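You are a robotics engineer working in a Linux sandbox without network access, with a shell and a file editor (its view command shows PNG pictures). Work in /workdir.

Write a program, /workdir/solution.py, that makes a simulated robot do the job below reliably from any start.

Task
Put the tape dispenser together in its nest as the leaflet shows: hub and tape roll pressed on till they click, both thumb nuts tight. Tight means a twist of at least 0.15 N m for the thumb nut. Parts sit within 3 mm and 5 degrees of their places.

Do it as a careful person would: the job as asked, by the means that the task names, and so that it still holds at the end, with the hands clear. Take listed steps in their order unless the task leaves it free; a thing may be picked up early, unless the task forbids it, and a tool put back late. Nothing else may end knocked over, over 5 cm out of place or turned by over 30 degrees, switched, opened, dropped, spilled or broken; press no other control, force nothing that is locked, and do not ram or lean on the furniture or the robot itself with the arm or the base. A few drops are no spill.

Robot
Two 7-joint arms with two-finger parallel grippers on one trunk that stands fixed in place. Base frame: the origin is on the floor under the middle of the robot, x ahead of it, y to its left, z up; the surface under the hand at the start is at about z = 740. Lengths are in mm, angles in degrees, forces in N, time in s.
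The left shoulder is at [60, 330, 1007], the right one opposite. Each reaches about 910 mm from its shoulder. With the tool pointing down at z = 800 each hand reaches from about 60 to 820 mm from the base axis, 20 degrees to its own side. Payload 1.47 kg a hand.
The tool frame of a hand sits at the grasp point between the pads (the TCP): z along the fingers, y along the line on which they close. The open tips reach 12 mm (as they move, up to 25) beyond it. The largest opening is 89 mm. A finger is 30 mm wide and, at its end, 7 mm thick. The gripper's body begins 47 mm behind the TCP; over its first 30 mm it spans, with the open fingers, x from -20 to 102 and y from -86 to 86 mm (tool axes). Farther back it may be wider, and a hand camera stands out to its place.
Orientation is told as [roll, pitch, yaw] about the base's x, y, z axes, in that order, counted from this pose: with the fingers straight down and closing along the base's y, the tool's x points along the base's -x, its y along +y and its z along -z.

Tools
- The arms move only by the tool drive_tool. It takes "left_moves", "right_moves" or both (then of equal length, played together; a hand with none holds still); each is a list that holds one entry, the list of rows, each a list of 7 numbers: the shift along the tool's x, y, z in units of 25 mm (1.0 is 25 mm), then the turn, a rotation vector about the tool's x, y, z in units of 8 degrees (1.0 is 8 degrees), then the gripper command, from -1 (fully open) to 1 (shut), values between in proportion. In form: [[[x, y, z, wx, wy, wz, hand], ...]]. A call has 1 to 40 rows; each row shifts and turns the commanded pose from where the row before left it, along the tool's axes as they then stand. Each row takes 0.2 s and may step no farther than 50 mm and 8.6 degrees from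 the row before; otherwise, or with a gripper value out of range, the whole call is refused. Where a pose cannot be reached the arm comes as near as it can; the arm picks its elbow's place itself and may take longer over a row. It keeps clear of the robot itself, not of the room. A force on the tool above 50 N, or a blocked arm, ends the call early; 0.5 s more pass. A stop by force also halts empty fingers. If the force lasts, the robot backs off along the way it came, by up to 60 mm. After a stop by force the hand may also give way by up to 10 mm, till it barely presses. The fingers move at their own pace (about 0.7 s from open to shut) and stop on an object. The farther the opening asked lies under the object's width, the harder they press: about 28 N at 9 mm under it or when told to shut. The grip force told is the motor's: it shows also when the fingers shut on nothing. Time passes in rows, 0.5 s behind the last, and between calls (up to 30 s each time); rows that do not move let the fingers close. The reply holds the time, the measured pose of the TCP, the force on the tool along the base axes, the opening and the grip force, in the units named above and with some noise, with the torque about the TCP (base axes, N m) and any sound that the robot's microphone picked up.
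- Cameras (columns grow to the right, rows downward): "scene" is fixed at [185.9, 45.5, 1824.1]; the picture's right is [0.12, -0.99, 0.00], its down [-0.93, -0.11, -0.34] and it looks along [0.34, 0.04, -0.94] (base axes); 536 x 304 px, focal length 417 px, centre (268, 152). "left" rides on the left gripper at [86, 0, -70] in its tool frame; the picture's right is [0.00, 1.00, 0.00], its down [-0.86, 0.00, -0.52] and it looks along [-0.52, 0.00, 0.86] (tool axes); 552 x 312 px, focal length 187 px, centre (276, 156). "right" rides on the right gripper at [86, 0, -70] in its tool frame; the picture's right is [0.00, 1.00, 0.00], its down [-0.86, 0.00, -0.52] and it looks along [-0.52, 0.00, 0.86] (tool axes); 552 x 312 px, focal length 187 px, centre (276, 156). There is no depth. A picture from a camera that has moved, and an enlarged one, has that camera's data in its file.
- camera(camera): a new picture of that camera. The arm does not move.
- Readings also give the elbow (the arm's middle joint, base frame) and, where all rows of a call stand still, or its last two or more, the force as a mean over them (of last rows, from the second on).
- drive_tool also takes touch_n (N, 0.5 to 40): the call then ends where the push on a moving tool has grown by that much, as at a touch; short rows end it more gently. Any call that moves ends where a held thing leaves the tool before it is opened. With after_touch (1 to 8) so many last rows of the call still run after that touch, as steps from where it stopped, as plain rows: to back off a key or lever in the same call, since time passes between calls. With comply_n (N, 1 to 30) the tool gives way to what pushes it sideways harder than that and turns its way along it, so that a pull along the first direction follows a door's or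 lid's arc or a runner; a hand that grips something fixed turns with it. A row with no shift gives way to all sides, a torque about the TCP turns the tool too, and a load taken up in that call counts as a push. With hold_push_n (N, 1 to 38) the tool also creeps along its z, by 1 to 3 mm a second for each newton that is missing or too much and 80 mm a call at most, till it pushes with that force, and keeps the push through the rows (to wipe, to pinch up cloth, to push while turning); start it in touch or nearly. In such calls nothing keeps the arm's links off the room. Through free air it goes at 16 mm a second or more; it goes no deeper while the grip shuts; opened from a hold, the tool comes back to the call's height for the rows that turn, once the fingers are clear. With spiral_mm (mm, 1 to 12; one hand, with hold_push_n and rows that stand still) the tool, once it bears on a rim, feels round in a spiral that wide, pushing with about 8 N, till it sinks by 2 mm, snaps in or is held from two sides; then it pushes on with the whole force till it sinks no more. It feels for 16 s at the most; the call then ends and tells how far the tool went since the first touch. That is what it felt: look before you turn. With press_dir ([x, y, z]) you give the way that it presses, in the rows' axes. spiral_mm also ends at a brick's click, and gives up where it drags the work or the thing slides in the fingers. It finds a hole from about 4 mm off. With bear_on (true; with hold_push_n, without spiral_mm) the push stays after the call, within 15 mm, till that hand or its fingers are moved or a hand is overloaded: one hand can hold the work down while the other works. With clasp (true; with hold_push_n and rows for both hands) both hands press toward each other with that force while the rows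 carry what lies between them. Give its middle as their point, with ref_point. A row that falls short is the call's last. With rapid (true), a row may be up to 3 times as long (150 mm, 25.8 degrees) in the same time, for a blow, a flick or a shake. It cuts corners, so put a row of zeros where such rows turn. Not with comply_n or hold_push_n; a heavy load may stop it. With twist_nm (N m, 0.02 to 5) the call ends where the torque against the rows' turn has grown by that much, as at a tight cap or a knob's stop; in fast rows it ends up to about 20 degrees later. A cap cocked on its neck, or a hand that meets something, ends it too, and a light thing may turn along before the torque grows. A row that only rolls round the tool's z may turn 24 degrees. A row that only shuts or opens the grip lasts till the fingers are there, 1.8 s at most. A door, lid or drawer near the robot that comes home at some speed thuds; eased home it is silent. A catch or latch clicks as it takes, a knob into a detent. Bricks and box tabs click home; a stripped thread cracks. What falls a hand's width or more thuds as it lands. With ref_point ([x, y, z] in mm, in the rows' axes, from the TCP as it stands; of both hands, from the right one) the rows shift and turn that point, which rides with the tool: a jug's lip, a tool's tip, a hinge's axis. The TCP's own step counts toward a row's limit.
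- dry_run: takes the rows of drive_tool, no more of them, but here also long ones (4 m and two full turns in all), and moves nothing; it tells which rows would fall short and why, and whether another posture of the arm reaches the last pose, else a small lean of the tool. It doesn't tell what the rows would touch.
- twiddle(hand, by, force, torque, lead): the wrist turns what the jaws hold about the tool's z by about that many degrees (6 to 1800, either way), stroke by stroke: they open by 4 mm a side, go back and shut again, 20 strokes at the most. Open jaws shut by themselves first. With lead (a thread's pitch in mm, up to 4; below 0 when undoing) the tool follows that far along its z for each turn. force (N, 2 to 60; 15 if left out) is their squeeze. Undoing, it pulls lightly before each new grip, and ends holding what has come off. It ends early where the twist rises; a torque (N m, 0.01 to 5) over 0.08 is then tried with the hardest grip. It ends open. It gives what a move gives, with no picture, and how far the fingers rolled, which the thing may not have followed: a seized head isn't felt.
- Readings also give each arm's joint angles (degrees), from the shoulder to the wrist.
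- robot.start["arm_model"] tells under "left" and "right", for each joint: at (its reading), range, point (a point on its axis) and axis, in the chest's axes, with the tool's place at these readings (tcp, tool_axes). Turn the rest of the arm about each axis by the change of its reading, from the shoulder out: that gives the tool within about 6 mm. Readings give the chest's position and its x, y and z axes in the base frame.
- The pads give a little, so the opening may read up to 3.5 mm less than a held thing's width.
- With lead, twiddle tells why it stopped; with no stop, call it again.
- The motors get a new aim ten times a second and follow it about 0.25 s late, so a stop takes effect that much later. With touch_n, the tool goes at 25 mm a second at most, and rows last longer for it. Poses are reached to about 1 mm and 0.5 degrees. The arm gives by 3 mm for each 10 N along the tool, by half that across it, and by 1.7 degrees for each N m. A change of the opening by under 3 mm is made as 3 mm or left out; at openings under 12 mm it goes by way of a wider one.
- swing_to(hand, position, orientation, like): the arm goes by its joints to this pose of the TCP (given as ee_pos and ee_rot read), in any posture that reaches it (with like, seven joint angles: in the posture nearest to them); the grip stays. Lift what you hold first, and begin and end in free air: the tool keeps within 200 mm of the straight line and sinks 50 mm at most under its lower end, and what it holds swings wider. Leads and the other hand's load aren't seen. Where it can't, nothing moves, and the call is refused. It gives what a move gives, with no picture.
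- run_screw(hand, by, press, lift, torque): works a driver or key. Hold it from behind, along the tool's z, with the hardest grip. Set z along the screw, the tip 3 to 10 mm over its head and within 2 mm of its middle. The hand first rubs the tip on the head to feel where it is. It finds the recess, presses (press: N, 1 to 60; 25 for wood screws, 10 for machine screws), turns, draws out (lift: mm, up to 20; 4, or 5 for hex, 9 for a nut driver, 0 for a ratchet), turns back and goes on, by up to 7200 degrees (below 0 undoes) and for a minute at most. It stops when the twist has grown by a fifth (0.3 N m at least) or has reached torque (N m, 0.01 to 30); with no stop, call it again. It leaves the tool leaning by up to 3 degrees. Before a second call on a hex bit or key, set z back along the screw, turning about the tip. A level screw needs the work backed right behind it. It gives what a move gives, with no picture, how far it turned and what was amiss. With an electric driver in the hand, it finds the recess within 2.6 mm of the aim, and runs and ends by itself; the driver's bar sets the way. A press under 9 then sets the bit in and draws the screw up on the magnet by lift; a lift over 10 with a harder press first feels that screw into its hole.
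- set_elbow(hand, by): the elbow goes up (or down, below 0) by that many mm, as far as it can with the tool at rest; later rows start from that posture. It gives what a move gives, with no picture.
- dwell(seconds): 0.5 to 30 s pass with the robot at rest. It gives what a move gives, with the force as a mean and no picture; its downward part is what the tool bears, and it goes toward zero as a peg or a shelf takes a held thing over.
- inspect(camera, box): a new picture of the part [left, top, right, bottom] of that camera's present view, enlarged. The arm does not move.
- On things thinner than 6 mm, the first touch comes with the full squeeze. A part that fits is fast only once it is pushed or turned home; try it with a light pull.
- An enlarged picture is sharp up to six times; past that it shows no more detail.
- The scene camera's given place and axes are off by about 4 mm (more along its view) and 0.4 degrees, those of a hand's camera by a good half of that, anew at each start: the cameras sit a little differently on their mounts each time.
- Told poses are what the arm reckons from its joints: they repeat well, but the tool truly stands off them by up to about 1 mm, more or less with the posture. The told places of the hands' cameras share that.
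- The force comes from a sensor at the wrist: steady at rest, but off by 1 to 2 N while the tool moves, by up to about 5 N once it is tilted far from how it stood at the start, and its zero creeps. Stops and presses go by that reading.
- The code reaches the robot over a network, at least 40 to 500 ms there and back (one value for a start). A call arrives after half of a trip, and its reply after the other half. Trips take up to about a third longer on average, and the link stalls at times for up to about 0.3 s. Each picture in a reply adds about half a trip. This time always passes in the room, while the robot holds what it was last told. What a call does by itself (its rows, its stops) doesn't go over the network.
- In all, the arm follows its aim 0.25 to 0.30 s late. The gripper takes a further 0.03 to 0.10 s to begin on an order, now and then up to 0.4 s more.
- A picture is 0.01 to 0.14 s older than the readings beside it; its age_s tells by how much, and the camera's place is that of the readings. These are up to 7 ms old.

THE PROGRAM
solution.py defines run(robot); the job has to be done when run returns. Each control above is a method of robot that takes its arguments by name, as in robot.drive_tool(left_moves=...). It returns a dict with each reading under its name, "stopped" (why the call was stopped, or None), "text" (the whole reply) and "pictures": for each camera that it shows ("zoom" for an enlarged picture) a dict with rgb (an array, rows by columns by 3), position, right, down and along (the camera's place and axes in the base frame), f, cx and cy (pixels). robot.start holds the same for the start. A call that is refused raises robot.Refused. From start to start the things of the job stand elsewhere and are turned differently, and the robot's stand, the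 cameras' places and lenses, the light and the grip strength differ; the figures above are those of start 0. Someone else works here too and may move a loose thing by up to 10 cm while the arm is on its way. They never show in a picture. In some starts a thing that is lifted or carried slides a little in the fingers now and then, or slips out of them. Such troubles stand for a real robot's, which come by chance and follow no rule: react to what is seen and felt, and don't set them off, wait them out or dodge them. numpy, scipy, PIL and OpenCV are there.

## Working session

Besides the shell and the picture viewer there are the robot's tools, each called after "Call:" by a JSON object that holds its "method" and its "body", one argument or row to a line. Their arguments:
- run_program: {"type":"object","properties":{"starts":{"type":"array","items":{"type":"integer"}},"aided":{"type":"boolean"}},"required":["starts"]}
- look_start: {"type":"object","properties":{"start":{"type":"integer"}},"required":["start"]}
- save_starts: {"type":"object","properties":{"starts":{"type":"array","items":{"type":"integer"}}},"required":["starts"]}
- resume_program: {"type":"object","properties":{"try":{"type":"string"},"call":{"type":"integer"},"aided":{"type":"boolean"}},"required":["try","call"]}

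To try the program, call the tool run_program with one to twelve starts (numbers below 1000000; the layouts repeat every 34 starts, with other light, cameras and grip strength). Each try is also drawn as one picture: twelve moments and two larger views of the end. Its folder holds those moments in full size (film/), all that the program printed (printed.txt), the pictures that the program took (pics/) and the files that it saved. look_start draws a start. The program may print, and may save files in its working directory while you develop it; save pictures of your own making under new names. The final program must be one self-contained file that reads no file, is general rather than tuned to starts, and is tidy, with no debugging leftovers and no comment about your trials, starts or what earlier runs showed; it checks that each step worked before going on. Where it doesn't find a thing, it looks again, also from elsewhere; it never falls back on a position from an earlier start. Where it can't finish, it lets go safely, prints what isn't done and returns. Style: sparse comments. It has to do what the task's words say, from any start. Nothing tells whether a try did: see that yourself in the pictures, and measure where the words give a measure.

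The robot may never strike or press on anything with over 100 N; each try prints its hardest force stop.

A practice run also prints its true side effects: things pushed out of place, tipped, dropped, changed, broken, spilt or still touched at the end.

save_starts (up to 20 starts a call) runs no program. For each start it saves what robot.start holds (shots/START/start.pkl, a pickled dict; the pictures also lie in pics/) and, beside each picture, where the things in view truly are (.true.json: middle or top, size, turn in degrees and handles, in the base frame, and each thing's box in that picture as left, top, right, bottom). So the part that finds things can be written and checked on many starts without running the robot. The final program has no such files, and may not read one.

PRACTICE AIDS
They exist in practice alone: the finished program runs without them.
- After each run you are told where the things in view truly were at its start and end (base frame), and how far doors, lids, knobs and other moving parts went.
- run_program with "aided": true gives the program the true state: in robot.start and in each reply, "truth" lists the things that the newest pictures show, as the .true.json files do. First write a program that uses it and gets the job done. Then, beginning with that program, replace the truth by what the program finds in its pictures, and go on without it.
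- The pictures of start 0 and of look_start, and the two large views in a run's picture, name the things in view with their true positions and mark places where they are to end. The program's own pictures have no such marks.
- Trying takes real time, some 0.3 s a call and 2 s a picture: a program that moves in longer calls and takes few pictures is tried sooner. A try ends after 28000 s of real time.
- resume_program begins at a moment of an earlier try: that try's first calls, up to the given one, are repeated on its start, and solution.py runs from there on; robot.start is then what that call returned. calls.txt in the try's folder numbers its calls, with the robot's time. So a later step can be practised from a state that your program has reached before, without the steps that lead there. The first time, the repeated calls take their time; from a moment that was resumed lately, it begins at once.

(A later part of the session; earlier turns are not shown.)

View /workdir/dev/a.png

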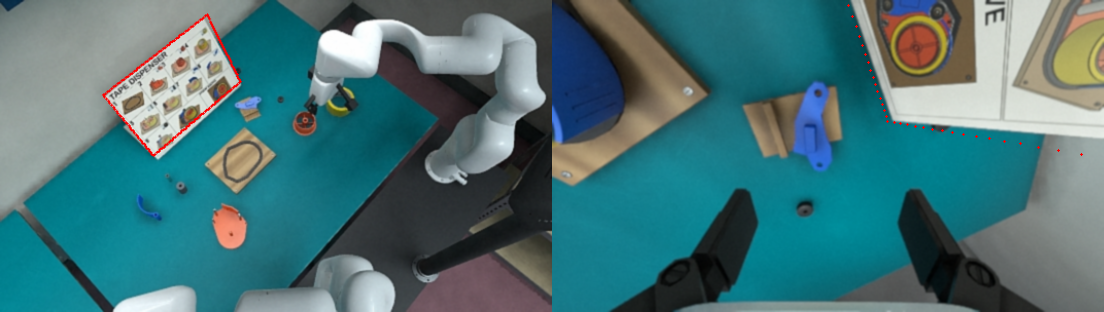

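```bash
cd /workdir && cat build.sh && wc -l src/*.py && cat src/a_geo.py src/b_parts.py
```

```text
#!/bin/sh
cd /workdir && cat src/[a-z]_*.py > solution.py && python -c "import solution"
  192 src/a_geo.py
   94 src/b_parts.py
  308 src/c_vision.py
  214 src/d_arm.py
  712 src/e_job.py
   48 src/z_dev.py
 1568 total
from collections import namedtuple
from functools import cached_property
from itertools import groupby, product

import cv2
import numpy as np
from scipy.optimize import least_squares
from scipy.spatial.transform import Rotation

UP = np.array([0.0, 0.0, 1.0])


# ---------------------------------------------------------------- geometry

def turn(vector):
    """Rotation matrix of a rotation vector in degrees."""
    return cv2.Rodrigues(np.radians(np.asarray(vector, float)))[0]


def turn_vector(R):
    return np.degrees(Rotation.from_matrix(R).as_rotvec())


def pose(p=(0, 0, 0), R=None):
    T = np.eye(4)
    T[:3, 3] = p
    if R is not None:
        T[:3, :3] = R
    return T


def flat_pose(x, y, z, yaw=0.0):
    return pose((x, y, z), turn((0, 0, yaw)))


def inv(T):
    return pose(-T[:3, :3].T @ T[:3, 3], T[:3, :3].T)


def apply(T, P):
    return np.asarray(P, float) @ T[:3, :3].T + T[:3, 3]


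def small_move(x):
    return pose(x[:3], turn(x[3:6]))


def raised(T, dz):
    return pose((0, 0, dz)) @ T


def same(A, B):
    return np.allclose(A[:3, 3], B[:3, 3], atol=2) and np.allclose(A[:3, :3], B[:3, :3], atol=0.01)


def unit(v):
    return v / np.maximum(np.linalg.norm(v, axis=-1, keepdims=True), 1e-9)


def wrap(angle):
    return (angle + 180) % 360 - 180


def heading(v):
    return np.degrees(np.arctan2(v[1], v[0]))


def lean(T):
    return np.degrees(np.arccos(np.clip(T[2, 2], -1, 1)))


def toppled(T):
    return lean(T) > 55


def angle_between(A, B):
    return np.degrees(np.arccos(np.clip(((A[:3, :3] * B[:3, :3]).sum() - 1) / 2, -1, 1)))


def distance_to(points, p):
    """The least distance, seen from above, from p to the points."""
    return np.linalg.norm(np.reshape(points, (-1, 3))[:, :2] - p[:2], axis=1).min(initial=np.inf)


def steps(first, last, step):
    return np.linspace(first, last, int(np.ceil(abs(last - first) / step)) + 1)


def arc(r, a0, a1, n, at=(0, 0)):
    a = np.radians(np.linspace(a0, a1, n))
    return np.c_[at[0] + r * np.cos(a), at[1] + r * np.sin(a)]


def circle(r, at=(0, 0), n=32):
    return arc(r * (1 + 3.3 / n ** 2), 0, 360, n + 1, at)[:-1]


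def box(x0, x1, y0, y1):
    return np.array([[x0, y0], [x1, y0], [x1, y1], [x0, y1]], float)


def grown(loop, by):
    d = unit(np.roll(loop, -1, 0) - loop)
    n = np.c_[d[:, 1], -d[:, 0]]
    m = np.roll(n, 1, 0)
    return loop + by * (n + m) / (1 + (n * m).sum(1))[:, None]


class Shape:
    """A union of upright prisms, each (bottom, top, outline, *holes), all loops counter-clockwise."""

    def __init__(self, *prisms):
        self.source = prisms
        self.prisms = []
        for z0, z1, outline, *holes in prisms:
            loops = [np.asarray(outline, float)] + [np.asarray(h, float)[::-1] for h in holes]
            a, b, before = (np.vstack([np.roll(loop, k, 0) for loop in loops]) for k in (0, -1, 1))
            self.prisms.append((z0, z1, a, b, before))
        self.corners = np.vstack([np.c_[p, np.full(len(p), z)] for z0, z1, a, b, _ in self.prisms
                                  for p, z in ((a, z0), (b, z0), (a, z1), (b, z1))])

    def __add__(self, other):
        return Shape(*self.source, *other.source)

    def hit(self, eye, P, reach):
        """Whether the rays from eye to P, followed to `reach` times their length, meet the shape."""
        D = P - eye
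        dz = np.where(np.abs(D[:, 2]) < 1e-9, 1e-9, D[:, 2])
        out = np.zeros(len(P), bool)
        for z0, z1, a, b, _ in self.prisms:
            ta, tb = (z0 - eye[2]) / dz, (z1 - eye[2]) / dz
            t0, t1 = np.maximum(np.minimum(ta, tb), 0), np.minimum(np.maximum(ta, tb), reach)
            k = np.flatnonzero((t1 > t0) & ~out)
            d = D[k, :2]
            across = np.c_[-d[:, 1], d[:, 0]]
            A, B = a - eye[:2], b - eye[:2]
            sa, sb = across @ A.T, across @ B.T
            i, j = np.nonzero((sa > 0) != (sb > 0))
            w = (sa[i, j] / (sa[i, j] - sb[i, j]))[:, None]
            t = ((A[j] * (1 - w) + B[j] * w) * d[i]).sum(1) / (d[i] ** 2).sum(1)
            early = np.bincount(i, t <= t0[k][i], len(k))
            within = np.bincount(i, (t > t0[k][i]) & (t < t1[k][i]), len(k))
            out[k] = (early % 2 == 1) | (within > 0)
        return out

    def outline(self, eye, step):
        """Points of the outline as seen from eye, with the outward direction and the tangent at each."""
        first, second, base = [], [], 0
        for z0, z1, a, b, before in self.prisms:
            n = len(a)
            to_eye = eye[:2] - a
            front, front_before = (to_eye[:, 0] * d[:, 1] > to_eye[:, 1] * d[:, 0] for d in (b - a, a - before))
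            for keep, i, j in ((front != (eye[2] < z0), 0, 1), (front != (eye[2] > z1), 2, 3),
                               (front != front_before, 0, 2)):
                k = base + np.flatnonzero(keep)
                first.append(k + i * n)
                second.append(k + j * n)
            base += 4 * n
        i, j = np.concatenate(first), np.concatenate(second)
        length = np.linalg.norm(self.corners[j] - self.corners[i], axis=1)
        ends = np.cumsum(length)
        s = np.arange(step / 2, ends[-1], step)
        k = np.searchsorted(ends, s)
        i, j, t = i[k], j[k], (1 - (ends[k] - s) / length[k])[:, None]
        along = self.corners[j] - self.corners[i]
        P = self.corners[i] + t * along
        N = unit(np.cross(along, P - eye))
        N[self.hit(eye, P + 0.05 * N, 9)] *= -1
        keep = ~(self.hit(eye, P + 0.05 * N, 9) | self.hit(eye, P + 0.8 * N, 9))
        return P[keep], N[keep], unit(along[keep])

    def paint(self, canvas, pixels):
        """Fill the shape's picture, given the pixel of each of its corners."""
        pixels = np.round(pixels * 16).astype(np.int32)
        for _, _, *loops in self.source:
            ends = np.cumsum([len(loop) for loop in loops])
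            own, pixels = pixels[:4 * ends[-1]].reshape(4, -1, 2), pixels[4 * ends[-1]:]
            cv2.fillPoly(canvas, np.split(own[2], ends[:-1]), 1, shift=4)
            for side in own[[0, 1, 3, 2]].transpose(1, 0, 2).copy():
                cv2.fillConvexPoly(canvas, side, 1, shift=4)

    @cached_property
    def points(self):
        """Points spread over the walls and tops."""
        out = []
        for z0, z1, a, b, _ in self.prisms:
            rim = np.vstack([np.linspace(p, q, int(np.hypot(*(q - p)) / 3) + 1, False) for p, q in zip(a, b)])
            out += [np.c_[rim, np.full(len(rim), z)] for z in np.linspace(z1, z0, int((z1 - z0) / 10) + 2)]
            (x0, y0), (x1, y1) = a.min(0), a.max(0)
            grid = np.mgrid[x0:x1:5, y0:y1:5, z1:z1 + 0.5].reshape(3, -1).T
            out.append(grid[self.hit(UP * 1e4, grid - 0.01 * UP, 1)])
        return np.vstack(out)


# ---------------------------------------------------------------- the dispenser

TABLE_Z = 740.0
STUD_A, STUD_B, PIN, STOP_PIN = (-78, -33), (-43, 41), (-54, -45), (-26, 55)
STUD_TOP = 73
FRAME_OUTLINE = np.vstack([[(15.9, 43.2), (-26.25, 58.6), (-48.2, 49.9), (-77.4, 25.2), (-98.2, -5.5), (-88.5, -37.0),
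                            (-84.75, -42.6), (-55.1, -52.1), (8.1, -45.2)], arc(46.1, -66, 58, 11)])
FRAME_WALL = [(-95.5, -8.2), (-85.3, 4.5), (-75.5, 22.75), (-56.3, 38.7),
              (-59.0, 41.0), (-77.3, 24.7), (-87.2, 7.1), (-98.4, -6.0)]
PLATE_OUTLINE = np.array([(-31.93, -9.87), (-19.99, -19.85), (-20.91, -41.12), (-16.12, -46.01), (-8.27, -45.99),
                          (3.83, -35.99), (9.8, -20.15), (10.87, -3.51), (16.08, 17.74), (32.07, 33.74), (31.11, 43.53),
                          (24.46, 47.45), (16.5, 44.53), (-10.99, 21.17), (-21.25, 2.77)]) / 1.013
PLATE_HOLES = ((-12.0, -36.7), (23.0, 37.3))
COVER_AXIS, COVER_EYE = (0, -38), (-43, 3)
FRAME_IN_NEST = flat_pose(25.07, -4.91, 12)


def tube(z0, z1, outer, inner, at=(0, 0)):
    return z0, z1, circle(outer, at), circle(inner, at)


def face(z, *loops):
    return Shape((z - 0.1, z, *loops))


LIGHT, DARK, PLAIN = 1, -1, 0


class Kind:
    """A kind of thing. `body` is its bulk and `patch` what shows in its colour. `marks` are the outlines that
    fix its pose, each with what lies inside it: a colour, or LIGHT, DARK or PLAIN for a bare edge. It looks the
    same every `turns` degrees (0 if round), and `falls` are the ways it lies after a fall."""

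    def __init__(self, name, colour, body, marks=None, patch=None, turns=0, falls=()):
        self.name, self.colour, self.body, self.turns = name, colour, body, turns
        self.rests = [np.eye(3), *map(turn, falls)]
        self.patch = patch or body
        self.marks = marks or [(self.patch, colour)]
        low, high = body.corners.min(0), body.corners.max(0)
        self.middle, self.height = (low + high) / 2, high[2]
        self.radius = np.linalg.norm(body.corners - self.middle, axis=1).max()
        self.flip = pose(self.height * UP, turn((0, 180, 0)))

    def lying(self, rest, at, yaw):
        """Its pose on the table, turned by `rest` and then by `yaw`, with its middle over `at`."""
        R = turn(yaw * UP) @ rest
        return pose((*(at - R @ self.middle)[:2], TABLE_Z - (self.body.corners @ R[2]).min()), R)

    def marks_at(self, T):
        return self.marks[:1] if toppled(T) else self.marks


BOARD = box(-99.9, 99.9, -79.9, 79.9)
RIM = [grown(FRAME_OUTLINE, by) + FRAME_IN_NEST[:2, 3] for by in (11.1, 0.7)]
NEST = Kind("nest", "wood", Shape((0, 12, BOARD), (12, 17, *RIM)), turns=360,
            marks=[(face(12, BOARD), "wood")], patch=face(12, BOARD, RIM[0]) + face(12, RIM[1]))
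REST = Kind("plate rest", "wood", turns=180,
            body=Shape((0, 4, box(-30, 30, -45, 45)), (4, 14, box(-30, 30, -26, -18)), (4, 14, box(-30, 30, 18, 26))))

FRAME_PLASTIC = Shape((5, 57, FRAME_WALL), (5, 41, circle(5, n=12)), (5, 20, circle(2.5, STOP_PIN, 8)))
FRAME_STEEL = Shape((5, 55, circle(2.5, PIN, 12)),
                    *[(5, z, circle(r, at, 12)) for at in (STUD_A, STUD_B) for z, r in ((57, 4), (STUD_TOP, 3))])
FRAME = Kind("frame", "orange", Shape((0, 5, FRAME_OUTLINE)) + FRAME_PLASTIC + FRAME_STEEL, turns=360,
             patch=Shape((0, 5, FRAME_OUTLINE)) + FRAME_PLASTIC)
NESTED_FRAME_MARKS = [(face(5, FRAME_OUTLINE) + FRAME_PLASTIC, LIGHT)]

HUB_STEPS = ((0, 2, 42.1), (2, 32, 37.3), (32, 35, 36.5), (35, 38, 35.7))
HUB = Kind("hub", "orange", Shape(*[tube(*step, 34) for step in HUB_STEPS], (0, 38, circle(10))),
           marks=[(Shape(*[(z0, z1, circle(r)) for z0, z1, r in HUB_STEPS]), "orange"), (face(38, circle(33.95)), DARK),
                  (face(37.8, circle(9.85)), LIGHT), (face(36.9, circle(5.15)), DARK)])
TAPE = Kind("tape roll", "yellow", Shape(tube(0, 48, 49.4, 38)), patch=face(48, circle(49.2), circle(40.7)),
            marks=[(face(48, circle(49.2)), PLAIN), (face(48, circle(40.7)), PLAIN)], falls=[(0, 15, 0), (0, 32, 0)])
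SLEEVE = Kind("guide sleeve", "grey", Shape((0, 50, circle(6.5))), patch=face(50, circle(7)), falls=[(0, 90, 0)],
              marks=[(Shape((0.5, 49.5, circle(6.45))), PLAIN), (face(50, circle(6.15)), LIGHT),
                     (face(50, circle(3.93)), DARK)])
ROLLER = Kind("rubber roller", "grey", Shape((0, 50, circle(14))), falls=[(0, 90, 0)],
              marks=[(Shape((0.4, 49.7, circle(13.95))), PLAIN), (face(48.8, circle(4.32)), DARK)])
COVER_WALL = np.vstack([arc(56, 23.5, 130.7, 20, COVER_AXIS), arc(53.2, 130.7, 23.5, 20, COVER_AXIS)])
COVER = Kind("palm cover", "blue", Shape((0, 50, COVER_WALL), (0, 50, circle(7.35, COVER_EYE))), turns=360,
             falls=[(-90, 0, 0)])
RIB_MIDDLE, RIB_HEADING = (-3.0, 0.5), 64.7
RIB = apply(flat_pose(*RIB_MIDDLE, 0, RIB_HEADING), np.c_[box(-15, 15, -6, 6), np.zeros(4)])[:, :2]
PLATE = Kind("side plate", "blue", Shape((0, 4, PLATE_OUTLINE), (4, 13, RIB)), turns=360,
             marks=[(face(4, PLATE_OUTLINE) + Shape((4, 13, RIB)), "blue"),
                    (Shape(*[(3.7, 3.8, circle(3.6, hole)) for hole in PLATE_HOLES]), PLAIN)])
NUT = Kind("thumb nut", "grey", Shape((0, 12, circle(11.5))), falls=[(0, 90, 0)],
           marks=[(Shape((2.2, 11.4, circle(11.4))), PLAIN), (face(12, circle(3.2)), DARK)])
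NUT_COLLAR = [(face(12, circle(8)), PLAIN)]  # shows only on a nut that lies upside down
LEAFLET_WIDTH = 420
LEAFLET = np.array([(0.48 * z - 2, y, z) for z in steps(0, 270, 8)
                    for y in steps(-LEAFLET_WIDTH / 2 - 5, LEAFLET_WIDTH / 2 + 5, 8)])
KINDS = (NEST, REST, FRAME, HUB, TAPE, SLEEVE, ROLLER, COVER, PLATE, NUT)
```

```bash
cd /workdir && cat src/d_arm.py src/z_dev.py
```

```text
# ---------------------------------------------------------------- arms

OPEN = 89.0
FINGERS_DOWN = np.diag([-1.0, 1.0, -1.0])


class Trouble(Exception):
    """A step did not go as it should, and may be tried again."""


class Lost(Exception):
    """The job can't go on."""


def tip_reach(gap):
    """How far the fingertips stand beyond the TCP; they swing on 55 mm links."""
    return np.sqrt(55 ** 2 - (35.5 - (OPEN - gap) / 2) ** 2) - 30


def hand_boxes(gap):
    """The hand as boxes (x0, x1, y0, y1, z0, z1) in the tool frame, the fingers first."""
    tip, y = tip_reach(gap), gap / 2
    finger = [(-15, 15, y, y + 7.5, tip - 20, tip), (-15, 15, y, y + 12, tip - 45, tip - 20),
              (-19, 19, y, y + 32, -70, tip - 45)]
    mirrored = [(x0, x1, -y1, -y0, z0, z1) for x0, x1, y0, y1, z0, z1 in finger]
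    knuckle = 53 + 0.4 * gap
    return np.array(finger + mirrored + [(-25, 25, -52, 52, -80, -47), (-12, 12, -knuckle, knuckle, -72, tip - 54),
                                         (30, 104, -17, 17, -125, -65), (-53, 45, -56, 56, -300, -77)], float)


def clearance(T, gap, points):
    """The least distance from the hand at pose T to any of the points."""
    P = apply(inv(T), points)
    boxes = hand_boxes(gap)
    outside = np.maximum(np.maximum(boxes[:, None, ::2] - P, P - boxes[:, None, 1::2]), 0)
    return np.sqrt((outside ** 2).sum(2).min(initial=1e6)) if lowest(T, gap) > TABLE_Z + 0.5 else 0.0


def lowest(T, gap):
    """The height of the hand's lowest point."""
    boxes = hand_boxes(gap)
    return T[2, 3] + np.minimum(boxes[:, ::2] * T[2, :3], boxes[:, 1::2] * T[2, :3]).sum(1).min()


def pointing_down(p, yaw, tilt=0.0):
    """A tool pose with the camera toward `yaw`; `tilt` swings the fingers toward the camera's side."""
    return pose(p, turn((0, 0, yaw + 180)) @ FINGERS_DOWN @ turn((0, tilt, 0)))


def tilt_of(T):
    return 180 - lean(T)


def straightened(T):
    """The nearest tool pose with the fingers straight down."""
    return pose(T[:3, 3], turn(unit(np.cross(UP, T[:3, 2])) * tilt_of(T)) @ T[:3, :3])


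class Arm:
    def __init__(self, robot, side):
        self.robot, self.side, self.sign = robot, side, 1 if side == "left" else -1
        self.model = {key: np.array(robot.start["arm_model"][side][key], float)
                      for key in ("at", "point", "axis", "tcp", "tool_axes")}
        self.chest = pose(robot.start["chest position"], np.array(robot.start["chest axes"], float).T)
        self.shoulder = apply(self.chest, self.model["point"][0])
        self.heard, self.load, self.held, self.balked = "", None, None, []
        self.read(robot.start)
        self.aim, self.asked_gap = self.tool, OPEN
        picture = robot.start["pictures"][side]
        self.eye = inv(self.tool) @ camera_pose(picture)
        self.f, self.picture_size = picture["f"], np.array(picture["rgb"].shape[1::-1])
        self.mount = np.zeros(6)
        self.home = pointing_down((380, 450 * self.sign, TABLE_Z + 300), 0)

    def read(self, reply):
        def own(name):
            return np.array(reply[f"{self.side}_{name}"], float)
        R = Rotation.from_euler("xyz", own("ee_rot"), degrees=True).as_matrix() @ FINGERS_DOWN
        self.tool, self.gap, self.joints = pose(own("ee_pos"), R), float(own("finger_gap")), own("joint angles")
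        self.force, self.torque = own("contact_force"), own("wrist_torque")
        self.stopped = reply.get("stopped")
        self.heard += str(reply.get("heard") or "")

    def outward(self, T):
        away = T[:3, 3] - self.shoulder
        return unit(away - T[:3, 2] * (away @ T[:3, 2]))

    def roll(self, T):
        """The last joint's angle at pose T, counter-clockwise from above."""
        return heading(self.outward(T) @ T[:3, :3])

    def reaches(self, T):
        """Whether the arm takes pose T with its elbow and wrist well bent, clear of the other arm."""
        wrist = T[:3, 3] - 247 * T[:3, 2] - 76 * self.outward(T) - self.shoulder
        span, out = np.linalg.norm(wrist), np.hypot(*wrist[:2])
        if span > 640 or out < 150 or abs(self.roll(T)) > 150 or T[1, 3] * self.sign < -200:
            return False
        slope = np.arctan2(wrist[2], out) - np.arccos((351 ** 2 + span ** 2 - 298 ** 2) / (702 * span)) - 0.22
        pointing = np.arctan2(T[2, 2], T[:2, 2] @ wrist[:2] / out)
        return np.degrees(slope - pointing) > 8

    def posture(self, T):
        """Joint angles for pose T with the elbow straight up."""
        def miss(x):
            tool = pose(self.model["tcp"], self.model["tool_axes"].T)
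            changes = np.insert(x, 2, 0) - self.model["at"]
            for point, axis, change in reversed(list(zip(self.model["point"], self.model["axis"], changes))):
                tool = pose(point, turn(axis * change)) @ pose(-point) @ tool
            off = inv(T) @ self.chest @ tool
            return np.r_[off[:3, 3], 5 * turn_vector(off[:3, :3])]
        way = self.model["axis"][0][2]
        guess = [way * heading(T[:3, 3] - self.shoulder), 20, 100, 0, 60, -way * self.roll(T)]
        return np.insert(least_squares(miss, guess).x, 2, 0)

    def swing(self, T):
        angles = Rotation.from_matrix(T[:3, :3] @ FINGERS_DOWN).as_euler("xyz", degrees=True)
        self.read(self.robot.swing_to(hand=self.side, position=T[:3, 3].tolist(), orientation=angles.tolist(),
                                      like=self.posture(T).tolist()))
        self.aim = self.tool if self.stopped else T

    def play(self, poses, **options):
        """Drives through the poses, one a row. Tells whether they all ran."""
        for first in range(0, len(poses), 40):
            rows = []
            for T in poses[first:first + 40]:
                step, self.aim = inv(self.aim) @ T, T
                rows.append(np.r_[step[:3, 3] / 25, turn_vector(step[:3, :3]) / 8, 1 - 2 * self.asked_gap / OPEN])
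            self.read(self.robot.drive_tool(**{f"{self.side}_moves": [np.array(rows).tolist()]}, **options))
            if self.stopped:
                self.aim = self.tool
                return False
        return True

    def line(self, A, B, stride=48.0):
        """Poses from A to B that start and end gently and turn the way the wrist can."""
        yaw = self.roll(B) - self.roll(A) + heading(B[:3, 3] - self.shoulder) - heading(A[:3, 3] - self.shoulder)
        yaw += turn_vector(turn(-yaw * UP) @ B[:3, :3] @ A[:3, :3].T)[2]
        rest, shift = turn_vector(turn(-yaw * UP) @ B[:3, :3] @ A[:3, :3].T), B[:3, 3] - A[:3, 3]
        length = max(np.linalg.norm(shift) / stride, np.linalg.norm(yaw * UP + rest) / 8.4)
        paces = [0.25]
        while sum(paces) < length:
            paces.insert(len(paces) // 2, 0.55 if len(paces) < 3 else 1.0)
        return [pose(A[:3, 3] + t * shift, turn(t * yaw * UP) @ turn(t * rest) @ A[:3, :3])
                for t in np.cumsum(paces) / sum(paces)]

    def move(self, *goals, stride=48.0, **options):
        poses = [T for A, B in zip((self.aim,) + goals, goals) for T in self.line(A, B, stride)]
        if not self.play(poses + poses[-1:], **options):
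            raise Trouble(f"the {self.side} arm was stopped: {self.stopped}")
        if np.linalg.norm(self.tool[:3, 3] - self.aim[:3, 3]) > 8:
            self.aim = self.tool
            raise Trouble(f"the {self.side} arm fell short")

    def lower(self, T):
        """Goes down among the things, slowly enough to stop at a touch."""
        self.move(T, touch_n=10)

    def settle(self, T):
        """Comes down to T in steps, each of which takes out what the one before missed by."""
        offset = np.zeros(3)
        for go, rise in ((self.lower, 9), (self.move, 6), (self.move, 3), (self.move, 0)):
            go(pose(offset + rise * UP) @ T)
            miss = (T[:3, 3] - self.tool[:3, 3]) * (1, 1, 0)
            offset += 0.7 * miss
        note("settled", miss, offset)

    def feel(self, shift, force=4.0, stride=4.0):
        """Shifts the tool till it touches something. Tells whether it got all the way."""
        return self.play(self.line(self.aim, pose(shift) @ self.aim, stride), touch_n=force)

    def withdraw(self, shift):
        """Backs out of a contact; the command may have run ahead of the tool there."""
        goal = pose(shift) @ self.tool
        for _ in range(3):
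            self.play(self.line(self.aim, goal, 12) + [goal] * 2)
            if np.linalg.norm(self.tool[:3, 3] - goal[:3, 3]) < 1.5:
                break
            self.aim = self.tool

    def press(self, done):
        """Presses down ever harder till `done`, steering against the way the arm bends under the load."""
        start, outward = self.aim, self.outward(self.tool)
        for force in (8, 14, 20, 25, 30, 34, 38, 40, 42):
            more = force - self.force[2]
            shift = 0.2 * self.force * (1, 1, 0) - more * (0.27 * outward + 0.7 * UP * (force > 38))
            T = pose(self.aim[:3, 3] + shift, turn(0.06 * more * np.cross(UP, outward)) @ self.aim[:3, :3])
            push = {"hold_push_n": force, "bear_on": True} if force <= 38 else {}
            if not self.play(self.line(self.aim, T, 1.2) + [T] * 2, **push) or done():
                break
        self.play(self.line(self.aim, raised(start, 0.85 * max(self.force[2], 0)), 6))
        self.aim = start

    def jaws(self, gap):
        self.asked_gap = float(np.clip(gap, 0, OPEN))
        self.play([self.aim])

    def look(self, at=None, covers=()):
        """A view from the hand's camera, enlarged on the points `at` if given."""
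        if at is None:
            reply, name = self.robot.camera(camera=self.side), self.side
        else:
            Q, size = apply(inv(self.tool @ self.eye @ small_move(self.mount)), at), self.picture_size
            pixels = np.clip(Q[:, :2] / np.maximum(Q[:, 2:], 1) * self.f + size / 2, 0, size)
            half = size / 2 * np.clip(((np.ptp(pixels, axis=0) + 20) / size).max(), 1 / 6, 1)
            middle = np.clip((pixels.min(0) + pixels.max(0)) / 2, half, size - half)
            window = np.round(np.r_[middle - half, middle + half]).astype(int).tolist()
            reply, name = self.robot.inspect(camera=self.side, box=window), "zoom"
        picture = reply["pictures"][name]
        self.tool = camera_pose(picture) @ inv(self.eye)
        fingers = Shape(*[(z0, z1 + 1, box(x0 - 1, x1 + 1, y0 - 0.5, y1 + 2))
                          for x0, x1, y0, y1, z0, z1 in hand_boxes(self.gap)[:7]])
        return View(picture, self.mount, [(self.tool, fingers), *covers])


import warnings; warnings.simplefilter("ignore")
import pickle as _pk, traceback as _tb, time as _time
_LOG, _NOTES, _TRUTH = [], [], {}
def _fmt(x):
    if isinstance(x, np.ndarray) and x.shape == (4, 4):
        return '<%.1f %.1f %.1f|%.1f %.1f %.1f>' % (*x[:3, 3], *Rotation.from_matrix(x[:3, :3]).as_euler('xyz', degrees=True))
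    if isinstance(x, (np.ndarray, list, tuple)): return '[' + ' '.join(_fmt(y) for y in x) + ']'
    if isinstance(x, (float, np.floating)): return '%.2f' % x
    return str(x)
_init = View.__init__
def _init2(self, picture, *a, **k):
    _init(self, picture, *a, **k); self.picture = picture
View.__init__ = _init2
def note(*a, views=None, items=(), **k):
    _LOG.append('# ' + ' '.join(_fmt(x) for x in a) + (' @%d' % len(_NOTES) if views else ''))
    if views:
        _NOTES.append(dict(tag=a[0], views=[(v.picture, v.mount.copy(), [(T, s.source) for T, s in v.covers]) for v in views],
                           items=[(T, kind.name) for T, kind in items], **k))
class _Spy:
    def __init__(s, r): s.r, s.start, s.Refused, s.n = r, r.start, r.Refused, 0
    def __getattr__(s, name):
        def call(**k):
            s.n += 1
            a = ' '.join('%s=%s' % (q, len(v[0]) if q.endswith('moves') else _fmt(v)) for q, v in k.items())
            try: r = getattr(s.r, name)(**k)
            except s.Refused as e:
                _LOG.append('%d %s %s REFUSED %s' % (s.n, name, a, e)); raise
            h = k.get('hand') or k.get('camera') or ('left' if 'left_moves' in k else 'right')
            keys = set(r)
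            extra = [l for l in r['text'].splitlines() if not l.startswith(('left joints allow', 'right joints allow', 'left_', 'right_', 't:', 'chest', 'truth', 'stops so far'))]
            extra = ['TOUCH' if 'changed by as much as was asked' in l else l for l in extra]
            _LOG.append('%d %s %s -> t=%s %s | %s' % (s.n, name, a, r.get('t'), ' '.join(str(r.get(h + '_' + q)).replace(' ', '') for q in ('ee_pos', 'ee_rot', 'contact_force', 'wrist_torque', 'finger_gap', 'joint angles')) if name not in ('inspect', 'camera') else '', ' / '.join(extra) if name not in ('inspect', 'camera') else ''))
            for t in r.get('truth') or []:
                key = (t['name'], tuple(t['centre']), t['tilt'], t['yaw'])
                if key not in _TRUTH:
                    _TRUTH[key] = 1; _LOG.append('  truth %s %s tilt %s yaw %s' % key)
            return r
        return call
_run = run
def run(robot):
    t0 = _time.process_time()
    try: _run(_Spy(robot))
    except Exception:
        _LOG.append(_tb.format_exc()); print(_LOG[-1][-500:])
    _LOG.append('# cpu %.0f' % (_time.process_time() - t0))
    open('log.txt', 'w').write('\n'.join(_LOG) + '\n'); _pk.dump(_NOTES, open('notes.pkl', 'wb'))
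```

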